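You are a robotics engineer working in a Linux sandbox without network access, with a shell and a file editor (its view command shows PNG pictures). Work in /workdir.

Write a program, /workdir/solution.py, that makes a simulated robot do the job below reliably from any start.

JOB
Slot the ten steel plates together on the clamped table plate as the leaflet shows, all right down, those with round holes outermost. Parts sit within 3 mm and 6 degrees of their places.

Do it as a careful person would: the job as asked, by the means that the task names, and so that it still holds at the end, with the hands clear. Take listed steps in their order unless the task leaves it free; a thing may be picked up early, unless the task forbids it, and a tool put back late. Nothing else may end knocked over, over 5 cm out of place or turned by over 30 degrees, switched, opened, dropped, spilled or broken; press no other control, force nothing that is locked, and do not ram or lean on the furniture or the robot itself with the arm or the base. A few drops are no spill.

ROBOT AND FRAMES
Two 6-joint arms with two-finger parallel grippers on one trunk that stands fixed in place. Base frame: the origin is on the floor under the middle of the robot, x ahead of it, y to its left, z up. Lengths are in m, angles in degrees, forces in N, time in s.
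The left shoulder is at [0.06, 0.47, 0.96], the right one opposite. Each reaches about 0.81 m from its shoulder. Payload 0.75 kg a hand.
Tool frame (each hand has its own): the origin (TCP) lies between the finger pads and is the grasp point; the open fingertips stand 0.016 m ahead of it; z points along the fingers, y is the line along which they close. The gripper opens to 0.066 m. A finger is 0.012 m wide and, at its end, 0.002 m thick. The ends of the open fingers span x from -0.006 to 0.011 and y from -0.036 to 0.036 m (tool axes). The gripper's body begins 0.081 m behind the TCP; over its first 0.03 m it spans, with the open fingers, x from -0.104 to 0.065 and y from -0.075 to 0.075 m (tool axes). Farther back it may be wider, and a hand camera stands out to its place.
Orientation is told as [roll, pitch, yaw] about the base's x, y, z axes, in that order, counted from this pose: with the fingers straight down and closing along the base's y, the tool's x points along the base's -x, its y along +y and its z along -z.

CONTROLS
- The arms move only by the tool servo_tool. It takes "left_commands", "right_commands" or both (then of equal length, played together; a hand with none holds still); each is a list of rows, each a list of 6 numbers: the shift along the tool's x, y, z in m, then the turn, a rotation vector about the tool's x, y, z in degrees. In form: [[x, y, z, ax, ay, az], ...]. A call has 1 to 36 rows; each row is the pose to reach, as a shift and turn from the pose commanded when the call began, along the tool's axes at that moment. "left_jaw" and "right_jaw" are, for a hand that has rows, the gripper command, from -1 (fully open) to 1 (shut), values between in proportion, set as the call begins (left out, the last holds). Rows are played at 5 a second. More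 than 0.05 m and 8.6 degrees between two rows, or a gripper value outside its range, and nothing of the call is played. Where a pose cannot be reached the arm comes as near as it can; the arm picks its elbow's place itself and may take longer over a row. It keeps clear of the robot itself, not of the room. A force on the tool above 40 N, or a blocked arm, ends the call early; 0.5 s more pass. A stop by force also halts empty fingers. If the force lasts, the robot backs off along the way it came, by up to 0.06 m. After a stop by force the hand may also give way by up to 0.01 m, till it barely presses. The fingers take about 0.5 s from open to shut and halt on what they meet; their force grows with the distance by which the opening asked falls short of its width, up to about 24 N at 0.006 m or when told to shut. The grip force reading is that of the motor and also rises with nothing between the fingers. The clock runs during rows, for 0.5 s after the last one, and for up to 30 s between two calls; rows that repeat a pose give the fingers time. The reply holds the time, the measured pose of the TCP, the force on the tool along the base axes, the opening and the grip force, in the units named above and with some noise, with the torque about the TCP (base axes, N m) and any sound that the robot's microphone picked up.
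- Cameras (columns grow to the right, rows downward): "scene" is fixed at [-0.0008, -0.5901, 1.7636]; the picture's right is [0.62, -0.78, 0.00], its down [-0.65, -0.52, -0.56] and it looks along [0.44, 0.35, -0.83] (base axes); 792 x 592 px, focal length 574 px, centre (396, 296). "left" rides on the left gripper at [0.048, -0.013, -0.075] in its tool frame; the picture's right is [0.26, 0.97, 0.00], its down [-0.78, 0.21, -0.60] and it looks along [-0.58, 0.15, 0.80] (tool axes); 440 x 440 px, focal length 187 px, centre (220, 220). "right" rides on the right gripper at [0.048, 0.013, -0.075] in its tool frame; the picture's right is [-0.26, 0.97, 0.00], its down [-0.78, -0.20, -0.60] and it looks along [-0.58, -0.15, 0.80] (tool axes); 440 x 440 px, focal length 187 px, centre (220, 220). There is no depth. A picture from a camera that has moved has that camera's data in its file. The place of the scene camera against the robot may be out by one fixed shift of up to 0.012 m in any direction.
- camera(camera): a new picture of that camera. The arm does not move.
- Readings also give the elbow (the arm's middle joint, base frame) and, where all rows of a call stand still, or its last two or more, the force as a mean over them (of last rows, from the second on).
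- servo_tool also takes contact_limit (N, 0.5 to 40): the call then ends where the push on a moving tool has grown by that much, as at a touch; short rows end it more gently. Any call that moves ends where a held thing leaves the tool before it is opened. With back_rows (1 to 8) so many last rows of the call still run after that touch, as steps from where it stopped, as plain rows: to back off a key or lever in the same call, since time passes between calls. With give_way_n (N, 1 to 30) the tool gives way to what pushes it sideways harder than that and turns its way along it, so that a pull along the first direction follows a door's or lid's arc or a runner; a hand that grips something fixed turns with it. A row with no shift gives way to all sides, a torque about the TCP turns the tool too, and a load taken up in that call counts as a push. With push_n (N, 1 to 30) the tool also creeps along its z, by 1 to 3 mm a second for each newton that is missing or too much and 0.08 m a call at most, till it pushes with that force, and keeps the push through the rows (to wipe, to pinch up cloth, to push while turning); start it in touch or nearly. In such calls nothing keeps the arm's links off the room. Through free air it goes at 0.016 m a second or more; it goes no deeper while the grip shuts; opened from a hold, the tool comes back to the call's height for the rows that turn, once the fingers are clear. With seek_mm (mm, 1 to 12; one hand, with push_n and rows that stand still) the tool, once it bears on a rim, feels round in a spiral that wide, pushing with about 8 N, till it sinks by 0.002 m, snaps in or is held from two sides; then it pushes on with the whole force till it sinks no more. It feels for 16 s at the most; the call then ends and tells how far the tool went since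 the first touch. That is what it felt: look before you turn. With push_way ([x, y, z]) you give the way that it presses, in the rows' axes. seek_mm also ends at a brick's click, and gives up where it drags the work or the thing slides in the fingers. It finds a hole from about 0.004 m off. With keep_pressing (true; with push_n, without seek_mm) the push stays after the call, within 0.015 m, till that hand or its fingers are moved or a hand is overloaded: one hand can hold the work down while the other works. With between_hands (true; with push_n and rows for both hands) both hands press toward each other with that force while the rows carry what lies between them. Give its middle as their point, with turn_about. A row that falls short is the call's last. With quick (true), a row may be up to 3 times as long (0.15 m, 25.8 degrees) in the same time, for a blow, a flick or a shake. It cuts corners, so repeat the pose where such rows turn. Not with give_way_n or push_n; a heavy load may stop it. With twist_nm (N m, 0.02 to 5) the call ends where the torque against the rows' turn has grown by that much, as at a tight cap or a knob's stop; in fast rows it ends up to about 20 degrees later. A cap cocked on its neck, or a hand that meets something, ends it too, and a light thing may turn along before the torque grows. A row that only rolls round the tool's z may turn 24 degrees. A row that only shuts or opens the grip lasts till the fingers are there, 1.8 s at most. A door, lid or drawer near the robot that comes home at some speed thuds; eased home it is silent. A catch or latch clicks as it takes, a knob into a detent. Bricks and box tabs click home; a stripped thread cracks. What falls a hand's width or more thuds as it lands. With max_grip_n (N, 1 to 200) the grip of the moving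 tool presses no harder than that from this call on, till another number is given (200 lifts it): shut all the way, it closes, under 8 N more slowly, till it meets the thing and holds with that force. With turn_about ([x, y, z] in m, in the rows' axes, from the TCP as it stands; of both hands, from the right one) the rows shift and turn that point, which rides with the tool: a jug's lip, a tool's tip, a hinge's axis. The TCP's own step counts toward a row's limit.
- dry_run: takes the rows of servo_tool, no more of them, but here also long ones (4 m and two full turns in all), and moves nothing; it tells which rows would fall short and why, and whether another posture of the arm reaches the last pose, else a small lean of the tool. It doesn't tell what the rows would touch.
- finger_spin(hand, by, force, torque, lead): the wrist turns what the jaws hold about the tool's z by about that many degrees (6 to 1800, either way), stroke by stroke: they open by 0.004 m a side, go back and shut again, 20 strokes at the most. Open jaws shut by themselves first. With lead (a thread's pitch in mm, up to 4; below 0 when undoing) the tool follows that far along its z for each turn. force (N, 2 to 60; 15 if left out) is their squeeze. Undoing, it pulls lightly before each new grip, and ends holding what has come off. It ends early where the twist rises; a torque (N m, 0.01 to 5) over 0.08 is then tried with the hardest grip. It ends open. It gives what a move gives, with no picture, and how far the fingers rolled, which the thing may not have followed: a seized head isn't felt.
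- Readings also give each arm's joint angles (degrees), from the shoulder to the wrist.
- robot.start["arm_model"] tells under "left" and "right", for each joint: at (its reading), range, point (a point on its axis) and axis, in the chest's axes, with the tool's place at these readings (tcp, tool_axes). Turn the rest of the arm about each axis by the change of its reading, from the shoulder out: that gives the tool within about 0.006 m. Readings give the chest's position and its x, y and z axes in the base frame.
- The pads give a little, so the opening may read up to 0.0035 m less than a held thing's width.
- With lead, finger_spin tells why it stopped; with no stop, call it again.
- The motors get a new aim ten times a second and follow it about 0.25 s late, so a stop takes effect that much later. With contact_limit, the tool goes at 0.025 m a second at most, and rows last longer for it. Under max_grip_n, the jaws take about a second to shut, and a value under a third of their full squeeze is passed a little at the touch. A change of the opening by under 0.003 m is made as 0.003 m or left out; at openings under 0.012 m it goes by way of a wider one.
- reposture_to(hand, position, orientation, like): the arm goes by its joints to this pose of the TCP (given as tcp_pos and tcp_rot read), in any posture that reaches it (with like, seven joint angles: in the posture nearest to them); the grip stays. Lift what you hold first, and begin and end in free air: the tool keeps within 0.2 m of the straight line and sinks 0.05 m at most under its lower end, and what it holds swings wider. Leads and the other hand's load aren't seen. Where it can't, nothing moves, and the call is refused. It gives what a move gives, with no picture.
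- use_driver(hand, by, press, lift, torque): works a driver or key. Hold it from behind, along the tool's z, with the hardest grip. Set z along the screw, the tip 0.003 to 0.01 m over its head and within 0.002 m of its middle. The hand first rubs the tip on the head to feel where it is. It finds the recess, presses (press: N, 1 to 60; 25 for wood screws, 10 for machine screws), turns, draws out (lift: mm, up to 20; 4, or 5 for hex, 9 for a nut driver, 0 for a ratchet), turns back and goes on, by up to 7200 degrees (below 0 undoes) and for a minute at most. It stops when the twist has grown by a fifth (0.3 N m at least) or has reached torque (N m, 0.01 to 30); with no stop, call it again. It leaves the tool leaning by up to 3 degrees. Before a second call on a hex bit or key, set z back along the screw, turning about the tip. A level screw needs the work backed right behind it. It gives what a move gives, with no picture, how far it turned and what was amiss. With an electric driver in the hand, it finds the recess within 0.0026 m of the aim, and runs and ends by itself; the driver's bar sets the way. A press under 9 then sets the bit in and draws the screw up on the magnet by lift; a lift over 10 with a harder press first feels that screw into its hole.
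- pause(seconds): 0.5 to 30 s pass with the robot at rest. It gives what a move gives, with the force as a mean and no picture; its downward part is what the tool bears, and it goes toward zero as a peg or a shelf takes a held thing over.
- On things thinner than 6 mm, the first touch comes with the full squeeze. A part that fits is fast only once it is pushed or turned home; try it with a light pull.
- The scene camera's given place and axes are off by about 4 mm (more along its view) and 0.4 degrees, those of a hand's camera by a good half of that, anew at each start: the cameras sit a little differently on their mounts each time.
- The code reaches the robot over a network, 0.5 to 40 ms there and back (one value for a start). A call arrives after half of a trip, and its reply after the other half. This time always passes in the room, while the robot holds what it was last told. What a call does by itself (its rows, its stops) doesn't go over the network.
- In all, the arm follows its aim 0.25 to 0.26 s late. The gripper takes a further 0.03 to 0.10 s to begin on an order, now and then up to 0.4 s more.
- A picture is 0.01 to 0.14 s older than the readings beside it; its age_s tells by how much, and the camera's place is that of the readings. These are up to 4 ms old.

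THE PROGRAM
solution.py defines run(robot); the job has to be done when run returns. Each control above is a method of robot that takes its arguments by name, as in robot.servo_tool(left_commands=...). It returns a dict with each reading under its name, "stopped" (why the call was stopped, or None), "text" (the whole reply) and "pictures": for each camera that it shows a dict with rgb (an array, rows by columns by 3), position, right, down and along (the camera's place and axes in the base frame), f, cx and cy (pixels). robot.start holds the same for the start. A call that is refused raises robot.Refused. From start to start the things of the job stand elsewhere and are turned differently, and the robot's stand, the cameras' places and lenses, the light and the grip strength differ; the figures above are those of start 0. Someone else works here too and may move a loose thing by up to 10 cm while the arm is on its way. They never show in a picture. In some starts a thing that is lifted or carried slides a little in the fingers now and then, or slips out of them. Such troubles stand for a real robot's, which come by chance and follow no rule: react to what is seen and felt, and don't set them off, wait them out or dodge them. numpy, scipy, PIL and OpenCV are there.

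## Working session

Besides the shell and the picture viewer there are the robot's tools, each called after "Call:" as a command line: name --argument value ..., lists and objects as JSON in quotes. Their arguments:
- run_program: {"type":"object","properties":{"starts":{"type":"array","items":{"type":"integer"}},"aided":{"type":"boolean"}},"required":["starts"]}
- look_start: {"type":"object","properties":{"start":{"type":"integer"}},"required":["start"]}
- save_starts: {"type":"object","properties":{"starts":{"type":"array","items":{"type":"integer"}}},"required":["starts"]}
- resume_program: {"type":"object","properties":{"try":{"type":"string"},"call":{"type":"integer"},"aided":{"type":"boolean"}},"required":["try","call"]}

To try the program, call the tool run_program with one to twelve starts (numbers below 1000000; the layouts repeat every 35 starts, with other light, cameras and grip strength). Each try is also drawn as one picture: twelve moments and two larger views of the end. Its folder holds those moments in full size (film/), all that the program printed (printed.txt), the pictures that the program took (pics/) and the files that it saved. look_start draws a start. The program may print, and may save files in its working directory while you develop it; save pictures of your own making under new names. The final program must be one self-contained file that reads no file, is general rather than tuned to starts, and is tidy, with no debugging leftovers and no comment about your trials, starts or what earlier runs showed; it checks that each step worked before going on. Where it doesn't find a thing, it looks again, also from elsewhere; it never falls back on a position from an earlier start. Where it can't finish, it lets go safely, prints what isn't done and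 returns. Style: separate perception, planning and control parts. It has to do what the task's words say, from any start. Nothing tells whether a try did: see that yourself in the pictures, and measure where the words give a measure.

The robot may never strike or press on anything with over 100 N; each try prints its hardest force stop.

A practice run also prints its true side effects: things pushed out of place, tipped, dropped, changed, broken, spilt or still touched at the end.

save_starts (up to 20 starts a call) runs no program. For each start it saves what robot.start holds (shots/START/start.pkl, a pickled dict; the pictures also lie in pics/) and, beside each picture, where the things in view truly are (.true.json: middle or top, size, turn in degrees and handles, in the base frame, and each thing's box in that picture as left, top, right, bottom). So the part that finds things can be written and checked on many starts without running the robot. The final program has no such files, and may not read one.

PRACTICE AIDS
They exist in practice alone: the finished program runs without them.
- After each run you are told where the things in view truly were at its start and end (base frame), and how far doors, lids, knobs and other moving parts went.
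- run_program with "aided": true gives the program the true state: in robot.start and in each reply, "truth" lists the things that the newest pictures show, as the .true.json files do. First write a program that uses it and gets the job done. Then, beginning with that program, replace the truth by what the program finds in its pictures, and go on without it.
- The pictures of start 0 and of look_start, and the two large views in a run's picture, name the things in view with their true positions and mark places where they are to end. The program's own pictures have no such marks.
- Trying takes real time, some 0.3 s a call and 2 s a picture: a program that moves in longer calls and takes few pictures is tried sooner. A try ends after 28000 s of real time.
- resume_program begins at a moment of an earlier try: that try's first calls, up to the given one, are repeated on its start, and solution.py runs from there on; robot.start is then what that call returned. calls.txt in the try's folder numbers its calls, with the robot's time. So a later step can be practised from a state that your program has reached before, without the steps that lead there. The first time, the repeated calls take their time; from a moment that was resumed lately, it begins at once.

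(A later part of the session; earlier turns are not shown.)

```bash
cd /workdir && cat src/a_head.py src/b_track.py src/c_arm.py
```

```text
"""Slot ten steel plates together on the clamped table plate."""
import re
from contextlib import suppress
from itertools import product

import cv2
import numpy as np
from scipy.spatial import ConvexHull, cKDTree
from scipy.spatial.transform import Rotation

# ======================================================================================
# Geometry: poses are 4 x 4 matrices, small changes are (shift in m, turn in rad)
# ======================================================================================
DEG = np.pi / 180


def pose(position=(0, 0, 0), axes=None):
    out = np.eye(4)
    out[:3, 3] = position
    if axes is not None:
        out[:3, :3] = axes
    return out


def shift(x=0.0, y=0.0, z=0.0):
    return pose((x, y, z))


def turn(axis, degrees):
    return pose(axes=Rotation.from_euler(axis, degrees, degrees=True).as_matrix())


def inverse(a):
    return pose(-a[:3, :3].T @ a[:3, 3], a[:3, :3].T)


def apply(a, points):
    return np.asarray(points, float) @ a[:3, :3].T + a[:3, 3]


def change(d):
    return pose(d[:3], Rotation.from_rotvec(d[3:]).as_matrix())


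def difference(a, b):
    """The change that leads from pose a to pose b, along the axes of a."""
    d = inverse(a) @ b
    return np.r_[d[:3, 3], Rotation.from_matrix(d[:3, :3]).as_rotvec()]


def spread(mm, degrees):
    """A covariance from standard deviations of shift and turn."""
    return np.diag(np.r_[np.ones(3) * mm * 1e-3, np.ones(3) * degrees * DEG] ** 2)


def about(point, covariance):
    """A covariance of changes about a point, told about the origin."""
    lever = np.eye(6)
    lever[:3, 3:] = np.cross(point, np.eye(3)).T
    return lever @ covariance @ lever.T


def between(a, b, share):
    return a @ change(difference(a, b) * share)


def box(x, y, z):
    return np.array([(a, b, c) for a in x for b in y for c in z], float)


# ======================================================================================
# The parts. A plate's frame: x along it, y through it, z up from the edge that it rests on
# ======================================================================================
THICK, HEIGHT, PITCH = 0.004, 0.050, 0.050
TAB_DEPTH, TAB_WIDTH, TAB_AT = 0.006, 0.030, 0.050
SLOT_WIDTH, CHAMFER, HOLE_RADIUS = 0.0048, 0.002, 0.008
LONG, SHORT = 0.270, 0.170
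TABLE_SIZE = (0.176, 0.276, 0.006)
LONG_SEATS = (np.arange(4) - 1.5) * PITCH
SHORT_SEATS = (np.arange(6) - 2.5) * PITCH
MIDDLE = (0, 0, HEIGHT / 2)
CLAMPS = [(0.097 * a, 0.100 * b) for a in (-1, 1) for b in (-1, 1)]


def tilt_of(place):
    """By how many degrees a plate in this place is tilted toward its y."""
    return np.arctan2(-place[2, 1], place[2, 2]) / DEG


def righted(place, pivot=0.0):
    """A plate's place with its tilt taken out, about a line at the pivot's height."""
    return place @ shift(z=pivot) @ turn('x', tilt_of(place)) @ shift(z=-pivot)


def circle(x, y, radius):
    angles = np.linspace(0, -2 * np.pi, 24, endpoint=False)
    return np.c_[x + radius * np.cos(angles), y + radius * np.sin(angles)]


def rectangle(x, y, width, height):
    return np.array([(-1, -1), (1, -1), (1, 1), (-1, 1)]) * (width / 2, height / 2) + (x, y)


class Shape:
    """A flat part: loops (the material on their left) drawn out to a thickness."""
    CELL = 0.00025

    def __init__(self, loops, faces, frame):
        self.faces, self.frame = faces, frame
        self.low, self.high = loops[0].min(0), loops[0].max(0)
        self.solid = np.zeros(np.ceil((self.high - self.low) / self.CELL).astype(int)[::-1] + 1, np.uint8)
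        cv2.fillPoly(self.solid, [np.round((c - self.low) / self.CELL).astype(np.int32) for c in loops], 1)
        self.solid = cv2.erode(self.solid, np.ones((3, 3), np.uint8), borderValue=0).astype(bool)
        self.weight = self.solid.sum() * self.CELL ** 2 * (faces[1] - faces[0]) * 78000
        edges = []
        for number, loop in enumerate(loops):
            runs = np.roll(loop, -1, 0) - loop
            lengths = np.linalg.norm(runs, axis=1)
            runs = runs / lengths[:, None]
            walls = np.c_[runs[:, 1], -runs[:, 0], np.zeros(len(runs))]
            for face, side in zip(faces, (-1, 1)):
                for start, run, length, wall in zip(loop, runs, lengths, walls):
                    count = int(np.ceil(length / 0.001))
                    for along in (np.arange(count) + 0.5) * length / count:
                        edges.append(np.r_[start + run * along, face, run, 0, 0, 0, side, wall, length / count, number])
            for k, corner in enumerate(loop):
                if runs[k - 1, 0] * runs[k, 1] - runs[k - 1, 1] * runs[k, 0] > 0.5:
                    for depth in np.linspace(*faces, 5)[1:-1]:
                        edges.append(np.r_[corner, depth, 0, 0, 1, walls[k - 1], walls[k], 0.0013, number])
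        edges = np.array(edges)
        axes = frame[:3, :3].T
        self.points = apply(frame, edges[:, :3])
        self.tangents, self.normals, self.walls = (edges[:, k:k + 3] @ axes for k in (3, 6, 9))
        self.lengths, self.loop = edges[:, 12], edges[:, 13].astype(int)

    def hides(self, eye, points):
        """Which points (own frame) lie behind the part as seen from the eye."""
        back = inverse(self.frame)
        eye, points = apply(back, eye), apply(back, points)
        rays = eye - points
        rays[np.abs(rays) < 1e-9] = 1e-9
        low = (np.r_[self.low, self.faces[0] + 0.0002] - points) / rays
        high = (np.r_[self.high, self.faces[1] - 0.0002] - points) / rays
        enter = np.maximum(np.minimum(low, high).max(1), 0)
        leave = np.minimum(np.maximum(low, high).min(1), 1)
        hidden = leave > enter
        steps = enter[hidden, None] + (leave - enter)[hidden, None] * np.linspace(0.02, 0.98, 7)
        cells = (points[hidden, None, :2] + rays[hidden, None, :2] * steps[..., None] - self.low) / self.CELL
        cells = np.clip(np.round(cells).astype(int), 0, np.array(self.solid.shape[::-1]) - 1)
        hidden[hidden] = self.solid[cells[..., 1], cells[..., 0]].any(1)
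        return hidden


def plate_shape(length, holed):
    def slot(x, edge, way):
        half, inward = SLOT_WIDTH / 2, edge + way * CHAMFER
        side = [(half + CHAMFER, edge), (half, inward), (half, HEIGHT / 2)]
        return [(x - way * a, b) for a, b in side] + [(x + way * a, b) for a, b in side[::-1]]

    def tab(x):
        half = TAB_WIDTH / 2
        side = [(half, 0), (half, CHAMFER - TAB_DEPTH), (half - CHAMFER, -TAB_DEPTH)]
        return [(x - a, b) for a, b in side] + [(x + a, b) for a, b in side[::-1]]

    if length == LONG:
        seats = SHORT_SEATS
        bottom = tab(-TAB_AT) + tab(TAB_AT)
        top = [p for x in seats[::-1] for p in slot(x, HEIGHT, -1)]
    else:
        seats = LONG_SEATS
        bottom, top = [p for x in seats for p in slot(x, 0, 1)], []
    end = length / 2
    outline = np.array([(-end, 0)] + bottom + [(end, 0), (end, HEIGHT)] + top + [(-end, HEIGHT)])
    holes = [circle(x + PITCH / 2, HEIGHT / 2, HOLE_RADIUS) for x in seats[:-1]] if holed else []
    return Shape([outline] + holes, (-THICK / 2, THICK / 2), turn('x', 90))


def table_shape():
    holes = [circle(x + PITCH / 2, y + PITCH / 2, HOLE_RADIUS) for x in LONG_SEATS[:-1] for y in SHORT_SEATS[:-1]]
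    slots = [rectangle(x, y, SLOT_WIDTH, TAB_WIDTH + 0.0005)[::-1] for x in LONG_SEATS for y in (-TAB_AT, TAB_AT)]
    return Shape([rectangle(0, 0, *TABLE_SIZE[:2])] + holes + slots, (-TABLE_SIZE[2], 0), np.eye(4))


PLATE_SHAPES = {(length, holed): plate_shape(length, holed) for length in (LONG, SHORT) for holed in (False, True)}
TABLE_SHAPE = table_shape()

# The gripper in its tool frame, as convex pieces. A finger: z, its span in x, its span outward.
FINGER = np.vstack([box(x, d, (z,)) for z, x, d in (
    (0.017, (-0.005, 0.006), (0.000, 0.003)), (-0.022, (-0.018, 0.019), (0.003, 0.018)),
    (-0.046, (-0.028, 0.029), (0.005, 0.026)), (-0.058, (-0.028, 0.024), (0.006, 0.026)),
    (-0.080, (-0.020, 0.018), (0.007, 0.026)))])
PAD = (0, 0, 0.005)
GRIPPER_BODY = [box((-0.022, 0.022), (-0.075, 0.075), (-0.102, -0.078)),
                box((-0.038, 0.030), (-0.030, 0.030), (-0.200, -0.080)),
                box((-0.110, -0.030), (-0.023, 0.023), (-0.140, -0.095)),
                box((0.020, 0.066), (-0.024, 0.024), (-0.096, -0.072))]


def fingers(width):
    return [(FINGER + (0, width / 2, 0)) * (1, side, 1) for side in (-1, 1)]


# ======================================================================================
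# Perception: the parts' edges are fitted to the pictures
# ======================================================================================
class Frame:
    """A pose in a parent frame (or the room), with what is known of it before a fit."""

    def __init__(self, local, parent=None, shape=None):
        self.local, self.parent, self.shape = local, parent, shape
        self.expected, self.covariance = local, None

    def expect(self, local, covariance):
        self.local, self.expected, self.covariance = local, local, covariance

    def chain(self):
        return [self] + (self.parent.chain() if self.parent else [])

    @property
    def world(self):
        return self.parent.world @ self.local if self.parent else self.local


def camera_pose(picture):
    axes = np.array([picture['right'], picture['down'], picture['along']]).T
    return pose(picture['position'], Rotation.from_matrix(axes).as_matrix())


class View:
    """A picture, the frame of its camera and the pixels that the robot hides."""
    BINS = 12

    def __init__(self, picture, frame):
        self.frame, self.rgb = frame, np.ascontiguousarray(picture['rgb'])
        self.focal, self.centre = picture['f'], np.array([picture['cx'], picture['cy']]) - 0.5
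        self.size = np.array(self.rgb.shape[1::-1])
        self.image = cv2.GaussianBlur(np.sqrt(self.rgb.astype(np.float32) / 255 + 0.02), (0, 0), 0.7)
        self.slope = [cv2.Sobel(self.image, cv2.CV_32F, 1 - k, k, ksize=3, scale=0.125) for k in (0, 1)]
        strength = np.sqrt((self.slope[0] ** 2 + self.slope[1] ** 2).sum(2))
        self.noise = max(float(np.percentile(strength, 35)), 0.003)
        self.hidden = np.zeros(self.rgb.shape[:2], np.uint8)
        self.maps = {}

    def pixels(self, local):
        return local[..., :2] / np.maximum(local[..., 2:], 1e-3) * self.focal + self.centre

    def project(self, points):
        return self.pixels(apply(inverse(self.frame.world), points))

    def hide(self, corners, margin):
        """Leave out the pixels of a convex solid, given by its corners in the room."""
        near = 0.004
        local = apply(inverse(self.frame.world), corners)
        front, back = local[local[:, 2] > near], local[local[:, 2] <= near]
        if len(front):
            cuts = [a + (b - a) * (a[2] - near) / (a[2] - b[2]) for a in front for b in back]
            hull = cv2.convexHull(np.round(self.pixels(np.array(list(front) + cuts))).astype(np.int32))
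            cv2.fillConvexPoly(self.hidden, hull, 1)
            cv2.polylines(self.hidden, [hull], True, 1, 2 * margin + 1)

    def clear(self, pixels):
        inside = ((pixels > 3) & (pixels < self.size - 4)).all(-1)
        cells = np.clip(np.round(pixels).astype(int), 0, self.size - 1)
        return inside & (self.hidden[cells[..., 1], cells[..., 0]] == 0)

    @staticmethod
    def sample(image, pixels):
        flat = pixels.reshape(len(pixels), -1, 2).astype(np.float32)
        values = cv2.remap(image, flat[..., 0], flat[..., 1], cv2.INTER_LINEAR, borderMode=cv2.BORDER_REPLICATE)
        return values.reshape(pixels.shape[:-1] + image.shape[2:])

    def saturate(self, strength):
        return strength ** 2 / (strength ** 2 + (3 * self.noise) ** 2)

    def edge_maps(self, blur):
        """For each direction, how much an edge across it stands out near each pixel."""
        if not self.maps:
            maps = []
            for angle in np.arange(self.BINS) * np.pi / self.BINS:
                c, s = np.float32(np.cos(angle)), np.float32(np.sin(angle))
                across = np.linalg.norm(self.slope[0] * c + self.slope[1] * s, axis=2)
                along = np.linalg.norm(self.slope[1] * c - self.slope[0] * s, axis=2)
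                maps.append(self.saturate(np.maximum(across - 1.5 * along, 0)) * (self.hidden == 0))
            self.maps[0] = maps
        if blur not in self.maps:
            grow = np.ones((2 * (blur // 2) + 1,) * 2, np.uint8)
            grown = [cv2.dilate(cv2.GaussianBlur(m, (0, 0), 0.8), grow) for m in self.maps[0]]
            maps = np.array([cv2.GaussianBlur(m, (0, 0), 0.5 * blur) - 0.7 * cv2.GaussianBlur(m, (0, 0), 3 + 2 * blur)
                             for m in grown])
            maps[:, [0, -1]] = maps[:, :, [0, -1]] = 0
            self.maps[blur] = maps
        return self.maps[blur]

    def find_edges(self, pixels, normals, reach):
        """Distance along each normal to the likeliest edge within reach, and its weight."""
        steps = np.arange(-reach - 1, reach + 1.01, 0.5)
        tangents = normals[:, ::-1] * (-1, 1)
        spots = (pixels[:, None, None] + normals[:, None, None] * steps[:, None, None]
                 + tangents[:, None, None] * np.array([-1.2, 0, 1.2])[:, None])
        gx, gy = (self.sample(g, spots).mean(2) for g in self.slope)
        nx, ny = normals[:, 0, None, None], normals[:, 1, None, None]
        across, along = np.linalg.norm(gx * nx + gy * ny, axis=2), np.linalg.norm(gy * nx - gx * ny, axis=2)
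        before, middle, after = across[:, :-2], across[:, 1:-1], across[:, 2:]
        strength = np.maximum(middle - along[:, 1:-1], 0) * ((middle > before) & (middle >= after))
        best = np.argmax(np.sqrt(strength) * np.exp(-(steps[1:-1] / reach) ** 2), axis=1)
        before, middle, after, strength = (a[np.arange(len(best)), best] for a in (before, middle, after, strength))
        peak = np.clip(0.25 * (after - before) / np.maximum(2 * middle - before - after, 1e-9), -0.25, 0.25)
        return steps[1:-1][best] + peak, self.saturate(strength)


class Outline:
    """Samples on those edges of a part that a view should show. Edges that fall on one line count once."""

    def __init__(self, view, part, solids, spacing=2.5):
        self.view, self.part = view, part
        shape, place, eye = part.shape, part.world, view.frame.world[:3, 3]
        rays = apply(inverse(place), eye) - shape.points
        keep = np.flatnonzero(np.maximum((rays * shape.normals).sum(1), (rays * shape.walls).sum(1)) > 0)
        points = apply(place, shape.points[keep])
        ahead = apply(inverse(view.frame.world), points)[:, 2] > 0.02
        keep = keep[ahead & view.clear(view.project(points))]
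        ends = [view.project(apply(place, shape.points[keep] + k * shape.tangents[keep] * shape.lengths[keep, None]))
                for k in (0, 1)]
        run = np.cumsum(np.linalg.norm(ends[1] - ends[0], axis=1)) // spacing
        keep = keep[np.diff(run, prepend=0) > 0]
        for solid in solids:
< truncated lines 327-498 >
...):
    axes = Rotation.from_euler('xyz', reply[hand + '_tcp_rot'], degrees=True).as_matrix()
    return pose(reply[hand + '_tcp_pos'], axes) @ FINGERS_DOWN


class Kinematics:
    def __init__(self, model, chest):
        self.rest = np.radians(model['at'])[JOINTS]
        self.limits = np.radians(model['range'])[JOINTS]
        self.points = apply(chest, np.array(model['point'])[JOINTS])
        axes = np.array(model['axis'])[JOINTS] @ chest[:3, :3].T
        self.axes = axes / np.linalg.norm(axes, axis=1, keepdims=True)
        self.tool = chest @ pose(model['tcp'], Rotation.from_matrix(np.array(model['tool_axes']).T).as_matrix())
        self.shoulder, self.wrist = self.points[1], apply(inverse(self.tool), self.points[4])
        self.links = np.linalg.norm([self.points[2] - self.shoulder, self.points[4] - self.points[2]], axis=1)
        self.zeros = self.rest[1:3] - self.bends(self.tool)

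    def bends(self, tool):
        """The upper arm's angle from upright and the elbow's bend that bring the wrist behind this tool pose."""
        (upper, fore), way = self.links, apply(tool, self.wrist) - self.shoulder
        bend = np.arccos(np.clip((way @ way - upper ** 2 - fore ** 2) / (2 * upper * fore), -1, 1))
        rise = np.arctan2(fore * np.sin(bend), upper + fore * np.cos(bend))
        return np.array([np.arctan2(np.hypot(*way[:2]), way[2]) - rise, bend])

    def posture(self, tool):
        """The joint angles for a pose with the elbow up and the wrist bent down."""
        way, rest = apply(tool, self.wrist) - self.shoulder, self.points[4] - self.shoulder
        waist = self.rest[0] + (np.arctan2(way[1], way[0]) - np.arctan2(rest[1], rest[0])) * self.axes[0, 2]
        angles = np.r_[waist, self.bends(tool) + self.zeros, 0, 1, 0]
        angles[5] = difference(self.forward(angles)[0], tool)[5] * np.sign(self.axes[5] @ self.tool[:3, 2])
        angles = self.solve(tool, angles)[0]
        if np.sin(angles[4]) < 0:
            angles[3:] = angles[3] + np.pi, -angles[4], angles[5] + np.pi
        return (angles + np.pi) % (2 * np.pi) - np.pi

    def forward(self, angles):
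        """The tool's pose, its Jacobian and the joints' places."""
        turns = Rotation.from_rotvec(self.axes * (angles - self.rest)[:, None]).as_matrix()
        chain, axes, points = np.eye(4), [], []
        for rotation, axis, point in zip(turns, self.axes, self.points):
            axes.append(chain[:3, :3] @ axis)
            points.append(apply(chain, point))
            chain = chain @ pose(point - rotation @ point, rotation)
        tool, axes, points = chain @ self.tool, np.array(axes), np.array(points)
        return tool, np.vstack([np.cross(axes, tool[:3, 3] - points).T, axes.T]), points

    def solve(self, target, angles, resting=()):
        """Joint angles for a pose, near the given ones, and how far (m) they miss it. Resting joints stay."""
        angles, scale = np.array(angles), np.repeat([1, 0.05 if resting else 0.2], 3)
        for _ in range(40):
            tool, jacobian, _ = self.forward(angles)
            error = (difference(tool, target).reshape(2, 3) @ tool[:3, :3].T).ravel() * scale
            if np.linalg.norm(error) < 1e-5:
                break
            jacobian = jacobian * scale[:, None] * [joint not in resting for joint in range(6)]
            step = np.linalg.solve(jacobian.T @ jacobian + 2e-5 * np.eye(6), jacobian.T @ error)
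            angles += step * min(1, 0.5 / np.abs(step).max())
            angles[2] = max(angles[2], 16 * DEG)
        return angles, np.linalg.norm(error)


class ReadingError:
    """Learns from pictures how far the tool truly is from where it is read (a Gaussian process)."""

    def __init__(self):
        self.places, self.errors, self.noises = [], [], []

    @staticmethod
    def place(reading, load):
        return np.r_[reading[:3, 3] / 0.25, reading[:3, :3].ravel() / 1.3, load / 6]

    @staticmethod
    def kernel(a, b):
        gap = np.linalg.norm(a[:, None] - b, axis=2)
        return (np.kron(np.ones_like(gap), spread(11, 2.2)) + np.kron(np.exp(-gap ** 2 / 2), spread(3, 1.2))
                + np.kron(np.exp(-gap / 0.4), spread(1.2, 0.4)))

    def add(self, reading, load, true, covariance):
        axes = np.kron(np.eye(2), true[:3, :3])
        self.places.append(self.place(reading, load))
        self.errors.append(np.r_[true[:3, 3] - reading[:3, 3],
                                 Rotation.from_matrix(true[:3, :3] @ reading[:3, :3].T).as_rotvec()])
        self.noises.append(axes @ covariance @ axes.T)

    def at(self, reading, load):
        """The error (room axes) expected at a reading, and its covariance."""
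        here = self.place(reading, load)[None]
        own = self.kernel(here, here)
        if not self.places:
            return np.zeros(6), own
        places = np.array(self.places)
        ages = np.arange(len(places))[::-1]
        near = np.argsort(np.linalg.norm(places - here, axis=1) + 0.002 * ages)[:14]
        known = self.kernel(places[near], places[near])
        for k, index in enumerate(near):
            known[6 * k:6 * k + 6, 6 * k:6 * k + 6] += self.noises[index] + spread(0.6, 0.25) * min(ages[index], 2)
        cross = self.kernel(here, places[near])
        gain = np.linalg.solve(known, cross.T).T
        return gain @ np.array(self.errors)[near].ravel(), own - gain @ cross.T

    @staticmethod
    def applied(reading, error):
        return pose(reading[:3, 3] + error[:3], Rotation.from_rotvec(error[3:]).as_matrix() @ reading[:3, :3])


class Arm:
    """Loads are lists of (force on the tool in room axes, where it acts in tool axes)."""
    STIFFNESS = np.array([60.0, 188.0, 270.0, 55.0, 60.0, 20.0])
    FRICTION = np.array([0.13, 0.10, 0.12, 0.08, 0.17, 0.15]) * DEG
    RUBBING = np.array([1.0, 1.0, 0.8, 0.6, 0.65, 1.0])
    LEARNING = np.array([0.35, 0.35, 0.1, 0.2, 0.1, 0.2])
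    SHOULDER_MARGIN, MOST_LAG = 2.5 * DEG, 3.78 * DEG

    def __init__(self, robot, hand):
        start = robot.start
        self.robot, self.hand, self.reply = robot, hand, start
        self.side = 1 if hand == 'left' else -1
        chest = pose(start['chest position'], np.array(start['chest axes']).T)
        self.kinematics = Kinematics(start['arm_model'][hand], chest)
        self.error = ReadingError()
        self.command, self.opening = self.reading, self.width
        self.loads = []
        self.lag_bias = np.zeros((2, 6))

    @property
    def reading(self):
        return tool_pose(self.reply, self.hand)

    @property
    def width(self):
        return self.reply[self.hand + '_width']

    @property
    def angles(self):
        return self.kinematics.solve(self.reading, np.radians(self.reply[self.hand + '_joint angles'])[JOINTS])[0]

    @property
    def load(self):
        return -sum(force[2] for force, _ in self.loads)

    def believed(self):
        """The tool's true pose as far as it is known, and the covariance of that in tool axes."""
        error, covariance = self.error.at(self.reading, self.load)
        tool = self.error.applied(self.reading, error)
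        axes = np.kron(np.eye(2), tool[:3, :3])
        return tool, axes.T @ covariance @ axes

    @property
    def tool(self):
        return self.believed()[0]

    def reading_for(self, tool):
        return self.error.applied(tool, -self.error.at(tool, self.load)[0])

    def bends(self, tool):
        return self.kinematics.bends(self.reading_for(tool)) + self.kinematics.zeros

    def reaches(self, tool, bend=BENT):
        """Whether the arm reaches a pose with its elbow bent by at least so many degrees."""
        shoulder, elbow = self.bends(tool)
        return shoulder <= self.kinematics.limits[1, 1] - self.SHOULDER_MARGIN and elbow >= bend * DEG

    def wrist_room(self, tool, roll=180):
        """Degrees to spare before the wrist nears its limits or its stretched-out posture, or the forearm this roll."""
        wrist, limits = self.kinematics.posture(self.reading_for(tool))[3:] / DEG, self.kinematics.limits[3:] / DEG
        room = np.minimum(wrist - limits[:, 0], limits[:, 1] - wrist) - (8, 8, 3)
        return min(*room, wrist[1] - 13, roll - abs(wrist[0]))

    def at_ease(self, tool):
        return self.reaches(tool) and self.wrist_room(tool) > 0

    def lags(self, angles, loads):
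        """How far each joint stays from its command while it turns forward (row 0) and backward (row 1)."""
        tool, jacobian, points = self.kinematics.forward(angles)
        wrist = -np.cross(jacobian[3:].T, points[4] - points)[:, 2]
        own = (wrist * (0, 6.1, 3.0, 0, 0, 0) - jacobian[2] * (0, 3.5, 2.6, 1.6, 1.1, 0)) / self.STIFFNESS
        wrench = sum((np.r_[force, np.cross(tool[:3, :3] @ point, force)] for force, point in loads), np.zeros(6))
        sag = own + wrench @ jacobian / self.STIFFNESS
        friction = self.RUBBING * (self.FRICTION + 0.36 * np.abs(own) + 0.31 * np.abs(sag))
        return np.array([sag - friction, sag + friction]) + self.lag_bias

    def call(self, control, command, **arguments):
        try:
            self.reply = control(**arguments)
        except self.robot.Refused as refusal:
            raise Trouble('a move of the %s arm was refused: %s' % (self.hand, refusal))
        self.command = command
        if self.reply['stopped']:
            self.command = self.reading
            raise Trouble('the %s arm was stopped: %s' % (self.hand, self.reply['stopped']))

    def send(self, commands, jaw=None, **options):
        """Play commanded poses; steps too long for one row are split."""
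        poses = [self.command]
        for command in commands:
            start = poses[-1]
            step = difference(start, command)
            count = int(np.ceil(max(np.linalg.norm(step[:3]) / 0.045, np.linalg.norm(step[3:]) / (7.5 * DEG), 1)))
            poses += [between(start, command, (k + 1) / count) for k in range(count)]
        if jaw is not None:
            self.opening, options[self.hand + '_jaw'] = jaw, float(np.clip(1 - 2 * jaw / OPEN, -1, 1))
        for first in range(1, len(poses), 36):
            self.play(poses[first:first + 36], **options)

    def play(self, poses, **options):
        """One call. A plate that comes loose from the open fingers ends it early, but is no reason to stop."""
        rows = [(difference(self.command, p) / np.array([1, 1, 1, DEG, DEG, DEG])).tolist() for p in poses]
        try:
            self.call(self.robot.servo_tool, poses[-1], **{self.hand + '_commands': rows}, **options)
        except Trouble as trouble:
            loosened = re.search(r'row (\d+).*left the tool', str(trouble))
            if not (loosened and self.opening):
                raise
            self.send(poses[int(loosened[1]) - 1:])

    def track(self, path, loads, resting, **options):
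        """Run along joint waypoints, one to a row, with each joint's lag taken up in advance."""
        previous = self.angles
        forward, backward = self.lags(previous, self.loads)
        lag = previous - self.kinematics.solve(self.command, previous)[0]
        state = np.clip((lag - forward) / np.maximum(backward - forward, 0.05 * DEG), -0.5, 1.5)
        way, commands = np.zeros(6), []
        for row, angles in enumerate(path[:1] + path):
            moving = np.abs(angles - previous) > 0.04 * DEG
            way = np.where(moving, np.sign(angles - previous), way)
            previous = np.where(moving & (row > 0), angles, previous)
            state = np.where(way == 0, state, way < 0)
            for joint in resting:
                state[joint] = np.clip(state[joint if ELBOW in resting else ELBOW], 0.25, 0.8)
            share = min(row / min(len(path), 4), 1)
            forward, backward = (1 - share) * self.lags(angles, self.loads) + share * self.lags(angles, loads)
            lag = forward + state * np.maximum(backward - forward, 0.05 * DEG)
            commands.append(self.kinematics.forward(previous - lag)[0])
        self.loads = loads
        self.send(commands + commands[-1:] * 2, **options)
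        return way

    def joint_path(self, tools, speed, resting):
        """Joint waypoints through true tool poses at a speed in m/s, along straight lines unless joints rest."""
        here, path = self.reading, [self.angles]
        for goal in map(self.reading_for, tools):
            step = difference(here, goal)
            count = int(np.ceil(max(np.linalg.norm(step[:3]), 0.2 * np.linalg.norm(step[3:]), 1e-6) / (0.2 * speed)))
            for share in [1] if resting else np.arange(1, count + 1) / count:
                angles, miss = self.kinematics.solve(between(here, goal, share), path[-1], resting)
                if miss > 0.004:
                    raise Trouble('the %s arm does not reach that far' % self.hand)
                path += list(np.linspace(path[-1], angles, 1 + (count if resting else 1))[1:])
            here = goal
        return path[1:]

    def move(self, *tools, speed=0.08, loads=None, free=True, resting=(), **options):
        """Move through true tool poses. In free air, what is left over improves the model of the lags."""
        path = self.joint_path(tools, speed, resting)
        if loads is not None:
            path += path[-1:] * (4 - len(path))
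        way = self.track(path, self.loads if loads is None else loads, resting, **options)
        if free:
            left_over = np.clip(self.angles - path[-1], -0.5 * DEG, 0.5 * DEG)
            self.lag_bias += self.LEARNING * left_over * np.array([way > 0, way < 0])

    def nudge(self, tool):
        """Add what is missing to the command, the shoulder left at rest, so that friction gives way in the end."""
        angles = self.angles
        goal = self.kinematics.solve(self.reading_for(tool), angles, [SHOULDER])[0]
        step = np.clip(goal - angles, -0.4 * DEG, 0.4 * DEG)
        self.send([self.kinematics.forward(self.kinematics.solve(self.command, angles)[0] + step)[0]] * 2)

    def can_raise(self, loads):
        """Whether the shoulder's motor is strong enough to raise these loads from here."""
        return (self.lags(self.angles, loads) - self.lag_bias)[1, SHOULDER] < self.MOST_LAG

    def swing(self, tool):
        """Go to a pose in free air by the joints."""
        goal = self.reading_for(tool)
        like = np.insert(np.degrees(self.kinematics.posture(goal)), 2, 0)
        orientation = Rotation.from_matrix((goal @ FINGERS_DOWN)[:3, :3]).as_euler('xyz', degrees=True)
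        self.call(self.robot.reposture_to, goal, hand=self.hand, position=goal[:3, 3].tolist(),
                  orientation=orientation.tolist(), like=like.tolist())

    def wheel(self, tool):
        """Go to a far-turned pose with all joints turning evenly and bearing their loads."""
        self.track(list(np.linspace(self.angles, self.kinematics.posture(self.reading_for(tool)), 32)), self.loads, ())

    def set_jaw(self, width, **options):
        self.send([self.command] * 5, jaw=width, **options)
```

```bash
cd /workdir && cat src/f_job.py
```

```text
# ======================================================================================
# Control: a hand at work on a plate, with the other hand's camera looking on
# ======================================================================================
class Hand:
    CARRY, PLAY = 0.085, 0.016
    PERCH, MOST_SLIDE = 14, 0.009

    def __init__(self, arm, sight):
        self.arm, self.sight = arm, sight
        self.helper = None
        self.plate, self.origin, self.span = None, None, THICK
        self.pads = np.eye(4)
        self.watching = False

    # ---- seeing -----------------------------------------------------------------------
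    @property
    def place(self):
        return self.arm.tool @ self.plate.local

    @property
    def grip(self):
        return inverse(self.plate.local)

    @property
    def holding(self):
        return bool(self.plate) and self.filled

    @property
    def filled(self):
        """Whether the fingers stand as far apart as the plate's faces, or the edges of a fallen one."""
        return self.span / 2 < self.arm.width < self.span + 0.002

    def watch(self, seat):
        self.arm.swing(watch_pose(self.arm, seat, self.helper.arm.tool, self.helper.plate))
        self.watching = True

    def overlook(self):
        self.arm.swing(overlook_pose(self.arm, self.sight.table.world))
        self.watching = True

    def rest(self):
        if np.linalg.norm(difference(self.arm.tool, rest_pose(self.arm))[:3]) > 0.04:
            self.arm.swing(rest_pose(self.arm))
        if self.arm.width < OPEN - 0.005:
            self.arm.set_jaw(OPEN)
        self.watching = False

    @property
    def eyes(self):
        return [self.arm] + [self.helper.arm] * self.helper.watching

    def pinched(self, local):
        """A plate's place in the hand, midway between the pads and flat against them."""
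        if self.span == HEIGHT:
            return self.pads @ shift(y=-apply(local, MIDDLE)[1]) @ local
        pad = apply(inverse(local), PAD) * (1, 0, 1)
        swing = Rotation.align_vectors([(0, np.sign(local[1, 1]), 0)], [local[:3, 1]])[0].as_matrix()
        return pose(apply(self.pads, PAD), swing @ local[:3, :3]) @ pose(-pad)

    def see_held(self):
        """Measure how the plate lies in the fingers; it may have slid."""
        plate, before = self.plate, self.pinched(self.plate.local)
        pad, results = apply(inverse(before), PAD), []
        for mm, degrees in (((2, 1.2, 2), (0.7, 1.5, 0.6)), ((8, 1.2, 6), (0.7, 10, 0.6)), ((5, 2, 5), (6, 5, 2))):
            plate.local = before
            seen = self.sight.look(self.eyes, plate, about(pad, spread(mm, degrees)))
            results.append((seen - 0.03 * len(results), plate.local))
            if seen > CLEARLY_SEEN:
                break
        seen, plate.local = max(results, key=lambda result: result[0])
        if seen < FAINTLY_SEEN:
            plate.local = before
            raise Trouble('the plate is not seen in the %s hand' % self.arm.hand)

    def slide_since(self, before):
        """How far the plate has slid down in the fingers from this place in them, as their own camera shows it."""
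        plate, pad = self.plate, apply(inverse(before), PAD)
        guesses = [before @ pose(pad) @ turn('y', -np.sign(pad[0]) * droop) @ pose(-pad) @ shift(z=-slide)
                   for slide, droop in ((0, 0), (0.012, 6), (0.012, 28))]
        self.sight.glance(self.arm, plate, about(pad, spread((2, 0.2, 3), (0.4, 3, 0.4))), guesses)
        slide, plate.local = apply(self.grip, PAD)[2] - pad[2], before
        return slide

    def see_standing(self, plate, mm, degrees, guesses=None):
        return self.sight.look(self.eyes, plate, spread(mm, degrees), guesses)

    def see_leaning(self, plate, upright):
        """Find a long plate that stands in this place or leans from it."""
        foot = shift(0, THICK / 2, -TAB_DEPTH)
        guesses = [upright @ foot @ turn('x', -tilt) @ inverse(foot) for tilt in (0, 7, 14, -8)]
        if self.see_standing(plate, (1.5, 1.5, 2.5), (2.5, 1.5, 1), guesses) < SEEN:
            raise Trouble('a long plate got away from the fingers')

    # ---- moving a held plate ----------------------------------------------------------
    def loads(self, support=0.0):
        """The plate's weight, less what it rests on bears."""
        return [((support - self.plate.shape.weight) * UP, apply(self.plate.local, MIDDLE))]

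    def bring(self, *places, support=0.0, touching=False, **options):
        self.arm.move(*[place @ self.grip for place in places], loads=self.loads(support),
                      free=not (support or touching), **options)

    def braced(self, place_at):
        """The place_at(tilt) that the arm reaches with its shoulder at rest."""
        return place_at(braced_tilt(self.arm, lambda tilt: place_at(tilt) @ self.grip))

    def steer(self, place_at, speed=0.02, **options):
        """Move a long plate with the shoulder at rest, since it cannot lift it this far out. The tilt gives way."""
        self.bring(self.braced(place_at), speed=speed, resting=[SHOULDER], **options)

    def offsets(self, place):
        """How far the plate's lower corners are from where they would be in this place: along, across, up."""
        corners = [(x, 0, 0) for x in (-0.075, 0.075)]
        return apply(inverse(place) @ self.place, corners) - corners

    def carry(self, place, tilt=0, bend=BENT):
        """Lift the plate out and carry it over the others to above this place."""
        arm, start, table = self.arm, self.place, self.sight.table.world
        rubbing = self.plate.length == SHORT and self.sight.over_table(start) and not arm.can_raise(self.loads(-3))
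        strong = self.plate.length == SHORT or arm.can_raise(self.loads()) or start[2, 3] > table[2, 3] + 0.11
        top = table[2, 3] + self.CARRY if strong else self.origin[2, 3] + HEIGHT + TAB_DEPTH + 0.014

        def raised(spot, height):
            return shift(z=height - spot[2, 3]) @ spot

        for height, speed in ((min(start[2, 3] + 0.032, top), 0.04), (top, 0.1)):
            if strong and not rubbing:
                self.bring(in_reach(arm, raised(start, height), self.grip), speed=speed, touching=height < top)
            else:
                self.steer(tilting(arm, raised(start, height), rubbing * HEIGHT / 2), 0.04, touching=True)
            if self.span == THICK and np.linalg.norm(difference(self.origin, start)[:3]) < 0.012:
                self.check_lift(start)
        if strong:
            self.bring(in_reach(arm, raised(place, top), self.grip, tilt, bend), speed=0.12)
        else:
            for spot in (between(start, place, 0.5), place):
                self.steer(tilting(arm, raised(spot, top)), 0.12, touching=True)

    def check_lift(self, start):
        """A plate that sticks, or has slid to the fingertips, is not carried off but let go where it stood."""
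        plate, slide = self.plate, self.slide_since(self.plate.local)
        stuck = plate.length == LONG and self.place[2, 3] < start[2, 3] + 0.015
        if stuck or slide > self.MOST_SLIDE:
            self.bring(shift(z=0.6 * slide) @ start, speed=0.03, support=plate.shape.weight)
            self.let_go()
            plate.local = self.origin
            self.withdraw(plate)
            raise Trouble('a plate sticks in its slots' if stuck else 'a plate slid in the %s hand' % self.arm.hand)

    def show(self, seat):
        if not self.helper.watching:
            self.helper.watch(seat)
        self.see_held()
        self.pads = shift(0, apply(self.plate.local, apply(self.grip, PAD) * (1, 0, 1))[1], 0)

    # ---- taking and letting go --------------------------------------------------------
    def reach_for(self, plate, grip, pivot):
        """Bring the open fingers down astride a plate, so that they can tilt it about the pivot's height."""
        arm, grip, bend = self.arm, grip @ inverse(self.pads), WELL_BENT if plate.parked else BENT
        self.span = HEIGHT if plate.fallen else THICK

        def above(height):
            level = HEIGHT if height and not plate.fallen else pivot
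            return in_reach(arm, shift(z=height) @ righted(plate.world, level), grip, 0, bend, level) @ grip

        if np.linalg.norm(difference(arm.tool, above(0.09))[3:]) > 45 * DEG:
            arm.swing(above(0.11))
        arm.move(above(0.09), above(0.04), speed=0.15, jaw=self.span + self.PLAY)
        for height in (0.02, 0.0):
            if self.sight.look([arm], plate, spread(1.0, 0.5), steady=True) < SEEN:
                raise Trouble('the plate is not where it was')
            arm.move(above(height), speed=0.04, free=not plate.fallen)
        for _ in range(5):
            if abs(arm.tool[2, 3] - above(0)[2, 3]) > 0.003 and not plate.fallen:
                arm.nudge(above(0))

    def close_on(self, plate):
        self.arm.set_jaw(0)
        if not self.filled:
            self.arm.set_jaw(self.span + self.PLAY)
            raise Trouble('the %s hand did not get hold of the plate' % self.arm.hand)
        self.sight.update_hands()
        plate.attach(self.sight.hands[self.arm])
        plate.local = self.pinched(plate.local)
        self.plate = plate

    def take(self, plate, grip):
        self.reach_for(plate, grip, (plate.parked or plate.fallen) * HEIGHT / 2)
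        self.origin = plate.world
        self.close_on(plate)
        if self.helper.plate is plate:
            self.take_over()
        self.sight.glance(self.arm, plate, about(apply(self.grip, PAD), spread((0.3, 1.5, 0.3), (0.5, 0.2, 0.5))))

    def let_go(self):
        self.sight.update_hands()
        self.plate.attach(None)
        self.plate = None
        self.arm.set_jaw(FORK - THICK + self.span)
        self.arm.loads = []

    def rise(self, place, height, **options):
        """Raise the empty hand, tilting it about a plate's place if the reach calls for it."""
        grip = inverse(place) @ self.arm.tool
        self.arm.move(in_reach(self.arm, shift(z=height) @ place, grip, 0, STRETCHED) @ grip, **options)

    def withdraw(self, plate):
        self.rise(plate.world, 0.04, speed=0.04, jaw=self.span + self.PLAY - 0.003)

    def leave(self, place):
        self.helper.rest()
        self.rise(place, 0.05)

    def retreat(self):
        """Draw the empty hand up out of whatever it is in, and back."""
        tool = self.arm.tool
        height = self.sight.table.world[2, 3] + 0.14 - tool[2, 3] if self.sight.table else 0
        if height > 0:
            heading = np.arctan2(tool[1, 1], tool[0, 1]) / DEG + 90
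            self.rise(pose(tool[:3, 3]) @ turn('z', heading), height, speed=0.04)
        self.rest()

    def put_back(self):
        """Put the plate where it was taken from, or, failing that, on whatever is under it."""
        plate = self.plate
        try:
            self.helper.rest()
            if self.span == HEIGHT:
                return self.lay_back()
            self.carry(self.origin)
            if plate.parked:
                self.show(self.origin)
                return self.park(self.origin)
            self.lower_into_rack()
        except Trouble:
            if self.plate:
                down = shift(z=min(self.sight.table.world[2, 3] - self.place[2, 3], 0))
                with suppress(Trouble):
                    self.arm.send([down @ self.arm.command], contact_limit=8)
        if self.plate:
            self.let_go()
            self.withdraw(plate)

    def lower_into_rack(self):
        for _ in range(3):
            hover = in_reach(self.arm, shift(z=0.018) @ self.origin, self.grip)
            self.bring(hover, speed=0.04)
            self.see_held()
            self.align(hover, (0.003, 0.0008, 0.003))
            self.bring(in_reach(self.arm, self.origin, self.grip), speed=0.02, support=self.plate.shape.weight)
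            if self.offsets(self.origin)[:, 2].max() < 0.005:
                return

    # ---- fallen plates ----------------------------------------------------------------
    def pick_up(self, plate, place):
        """Take a fallen plate by its edges, for holding up in this place, and draw it in until it can be raised."""
        if plate.world[2, 1] * side_to(self.arm, place) < 0:
            plate.local = plate.local @ turn('z', 180)
        offset = -0.009 * way_to(self.helper.arm, place) if plate.length == LONG else 0
        self.take(plate, edge_grip(self.arm, plate.upright, offset, self.sight.besides(plate)))
        self.carry(self.origin)
        inward = righted(self.origin)[:3, 1] * side_to(self.arm, self.origin)
        for distance in np.arange(0.03, 0.16, 0.03):
            if not self.arm.can_raise(self.loads(-0.5)):
                self.steer(tilting(self.arm, pose(inward * distance + UP * 0.07) @ self.origin), 0.08, touching=True)

    def turn_over(self, place):
        """Raise a plate that is held by its edges, wheel it round to lie as in this place, and bring it over that."""
        self.bring(aloft(self.arm, self.place), speed=0.12)
        self.arm.wheel(aloft(self.arm, place) @ self.grip)
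        self.bring(in_reach(self.arm, shift(z=0.07) @ place, self.grip), speed=0.12)

    def offer(self, place):
        """Hold the plate upright in this place, as the other hand's camera shows it."""
        self.helper.rest()
        self.sight.glance(self.arm, self.plate, about(MIDDLE, spread((2, 3, 1), (4, 2, 6))))
        self.turn_over(place)
        self.bring(place)
        self.helper.watch(place)
        for mm, degrees in ((8, 4), (3, 1.5)):
            if self.sight.look([self.helper.arm], self.plate, about(MIDDLE, spread(mm, degrees))) < SEEN:
                raise Trouble('the plate is not seen in the %s hand' % self.arm.hand)
            self.bring(place, speed=0.04)
        self.sight.look([self.helper.arm], self.plate, about(MIDDLE, spread(1.5, 0.7)))
        self.helper.rest()

    def take_over(self):
        """Take up the weight of the plate that both hands hold, and draw the other hand away."""
        giver = self.helper.arm
        self.origin, self.helper.plate = self.plate.seat, None
        try:
            self.bring(self.place, touching=True)
        finally:
            giver.move(giver.tool, loads=[], free=False, jaw=OPEN)
            giver.move(giver.tool @ shift(z=-0.07))
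            self.helper.rest()

    def lay_back(self):
        plate = self.plate
        if not plate.fallen:
            self.turn_over(self.origin)
        self.bring(*[in_reach(self.arm, shift(z=height) @ self.origin, self.grip) for height in (0.07, 0.02)])
        self.bring(in_reach(self.arm, self.origin, self.grip), speed=0.03, support=plate.shape.weight)
        self.let_go()
        self.withdraw(plate)

    # ---- long plates ------------------------------------------------------------------
    def set_down(self, spot, across, bend):
        """Stand a long plate on the low edges of its tabs, tilted toward the robot."""
        def hovering(tilt):
            return perched(spot, tilt, 0, 0.016)

        tilt = least_tilt(self.arm, lambda tilt: hovering(tilt) @ self.grip, self.PERCH, bend)
        if self.arm.bends(hovering(tilt) @ self.grip)[0] > self.arm.angles[1]:
            self.bring(hovering(tilt), speed=0.04)
        else:
            self.steer(hovering, 0.04)
        self.see_held()
        self.steer(lambda tilt: perched(spot, tilt, across, 0.006))
        self.creep(spot, across, 0.006)
        self.steer(lambda tilt: perched(spot, tilt, across, 0), support=self.plate.shape.weight)

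    def tabs_in(self, seat):
        edges = tab_edges(self.place, seat)
        return edges[:, 2].max() < -0.0018 and np.abs(edges[:, 1]).max() < 0.004

    def creep(self, seat, across, height=None):
        """Edge the tabs' low edges to this far across their slots: at a height, or sliding on what bears them."""
        for _ in range(8):
            edges = tab_edges(self.place, seat)
            level = height or edges[:, 2].mean() - 0.0001
            miss = edges - TAB_EDGES * (1, 0, 0) - (0, across, level)
            if (np.abs(miss) < (0.0006, 0.0006, 0.003)).all() or edges[:, 2].max() < -0.003:
                return
            self.arm.nudge(self.braced(lambda tilt: perched(seat, tilt, across, level)) @ self.grip)

    def drag_in(self, seat):
        """Draw the tabs across their slots until both have dropped in."""
        for attempt in range(8):
            edges = tab_edges(self.place, seat)
            if edges[:, 1].max() > 0.0027 or abs(edges[:, 0].mean()) > 0.0013 or attempt % 3 == 2:
                self.creep(seat, 0.0)
            self.creep(seat, 0.0026)
            across = np.clip(tab_edges(self.place, seat)[:, 1].mean(), 0.001, 0.003)
            self.steer(lambda tilt: perched(seat, tilt, across, -0.0035), support=self.plate.shape.weight + 1)
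            self.see_held()
            if self.tabs_in(seat):
                return
        raise Trouble('the tabs of a long plate did not go into their slots')

    def fork(self, tips, lean, speed=0.015):
        """Move the open fingers astride a long plate. Shoulder and elbow rest, as they are too coarse for this."""
        tools = [fork_pose(self.arm, tip, lean, self.pads) for tip in tips]
        self.arm.move(*tools, speed=speed, free=False, resting=[SHOULDER, ELBOW])

    def stand_up(self, plate, offset, lean, loose=False):
        """Push a leaning plate upright with the open fingers: it sinks into its slots or, if loose, stands free."""
        across = 0.002 + 0.001 * loose if tilt_of(plate.world) > 0 else 0.006
        for _ in range(5):
            upright = standing(plate.world, plate.seat) if loose else plate.seat
            self.fork([fork_tip(upright, offset, lean, across, 0.015)], lean)
            self.see_leaning(plate, upright)
            if abs(tilt_of(plate.world)) < 2.7:
                break
            across -= 0.0005 * tilt_of(plate.world)

    def shift_grip(self, old, new, lean):
        """Stand a long plate free on its tabs, pass the open fingers along it and take it again near its end."""
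        plate = self.plate
        self.let_go()
        self.stand_up(plate, old, lean, loose=True)
        self.arm.set_jaw(THICK + self.PLAY)
        upright = standing(plate.world, plate.seat)
        way = np.linspace((old, 0.005, 0.015), (new, 0.008, 0.021), 5)
        self.fork([fork_tip(upright, offset, lean, across, depth) for offset, across, depth in way], lean, 0.03)
        self.see_leaning(plate, upright)
        self.close_on(plate)

    def slide_home(self, seat):
        """Line a long plate up with its seat, clear of the clamps, and slide it along on its tabs."""
        self.see_held()
        for along in tab_edges(self.place, seat)[:, 0].mean() * np.array([1, 0.7, 0.4, 0.07]):
            spot = seat @ shift(along)
            self.steer(lambda tilt: perched(spot, tilt, 0.001, 0), support=self.plate.shape.weight)
            edges = tab_edges(self.place, spot)
            if abs(edges[:, 0].mean()) > 0.012:
                raise Trouble('a long plate does not slide')
            if edges[:, 1].min() < -0.002:
                self.creep(spot, 0.001)
        self.see_held()

    # ---- short plates -----------------------------------------------------------------
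    def align(self, place, tolerance):
        for _ in range(5):
            self.bring(place, speed=0.025)
            if (np.abs(self.offsets(place)) < tolerance).all():
                break

    def pass_level(self, place, level, tolerance):
        """Lower the plate past a level at which edges meet, gently enough to leave the grip as it is."""
        for _ in range(5):
            above = shift(z=level + 0.013) @ place
            if self.place[2, 3] < above[2, 3] and not self.arm.can_raise(self.loads(-3)):
                self.steer(tilting(self.arm, above, HEIGHT / 2), 0.04, touching=True)
            else:
                self.bring(above, speed=0.04, touching=True)
            self.see_held()
            self.align(shift(z=level + 0.005) @ place, tolerance)
            self.bring(shift(z=level - 0.005) @ place, speed=0.015, support=0.5)
            self.see_held()
            if self.offsets(place)[:, 2].max() > level - 0.002:
                self.bring(shift(z=level - 0.007) @ place, speed=0.015, support=self.plate.shape.weight)
                self.see_held()
            if self.offsets(place)[:, 2].max() < level - 0.002:
                return
        raise Trouble('a short plate did not go down')

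    def release_height(self, place):
        others = self.sight.besides(self.plate)
        return next(height for height in np.arange(0, 0.05, 0.002)
                    if clearance(gripper_skin(shift(z=height) @ place @ self.grip, FORK), others) > 0.003)

    def park(self, station):
        """Hang a short plate across the long ones, between their slots."""
        place = in_reach(self.arm, station, self.grip, 0, WELL_BENT, HEIGHT / 2)
        self.pass_level(place, HEIGHT / 2, (0.0008, 0.003, 0.003))
        self.bring(shift(z=self.release_height(place)) @ place, speed=0.02, support=self.plate.shape.weight / 2)
        plate, aside = self.plate, apply(inverse(station) @ self.place, MIDDLE)[1]
        self.let_go()
        plate.local, plate.parked = station @ shift(0, aside, 0), True
        self.withdraw(plate)
        self.see_standing(plate, (1, 3, 2), (0.5, 1, 1.5))

    def slot_in(self, seat):
        """Lower a short plate into the long ones' slots, as far as the fingers have room."""
        for level in (HEIGHT, HEIGHT / 2):
            self.pass_level(seat, level, (0.0008, 0.0008, 0.003))
        self.bring(shift(z=self.release_height(seat)) @ seat, speed=0.02, support=self.plate.shape.weight / 2)

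    def push_down(self, plate, grip):
        """Take a short plate that sticks in its slots by the very edge and push it home."""
        self.take(plate, shift(z=2 * GRIP_DEPTH) @ grip)
        self.bring(plate.seat, speed=0.02, support=plate.shape.weight + 8)
        self.let_go()
```

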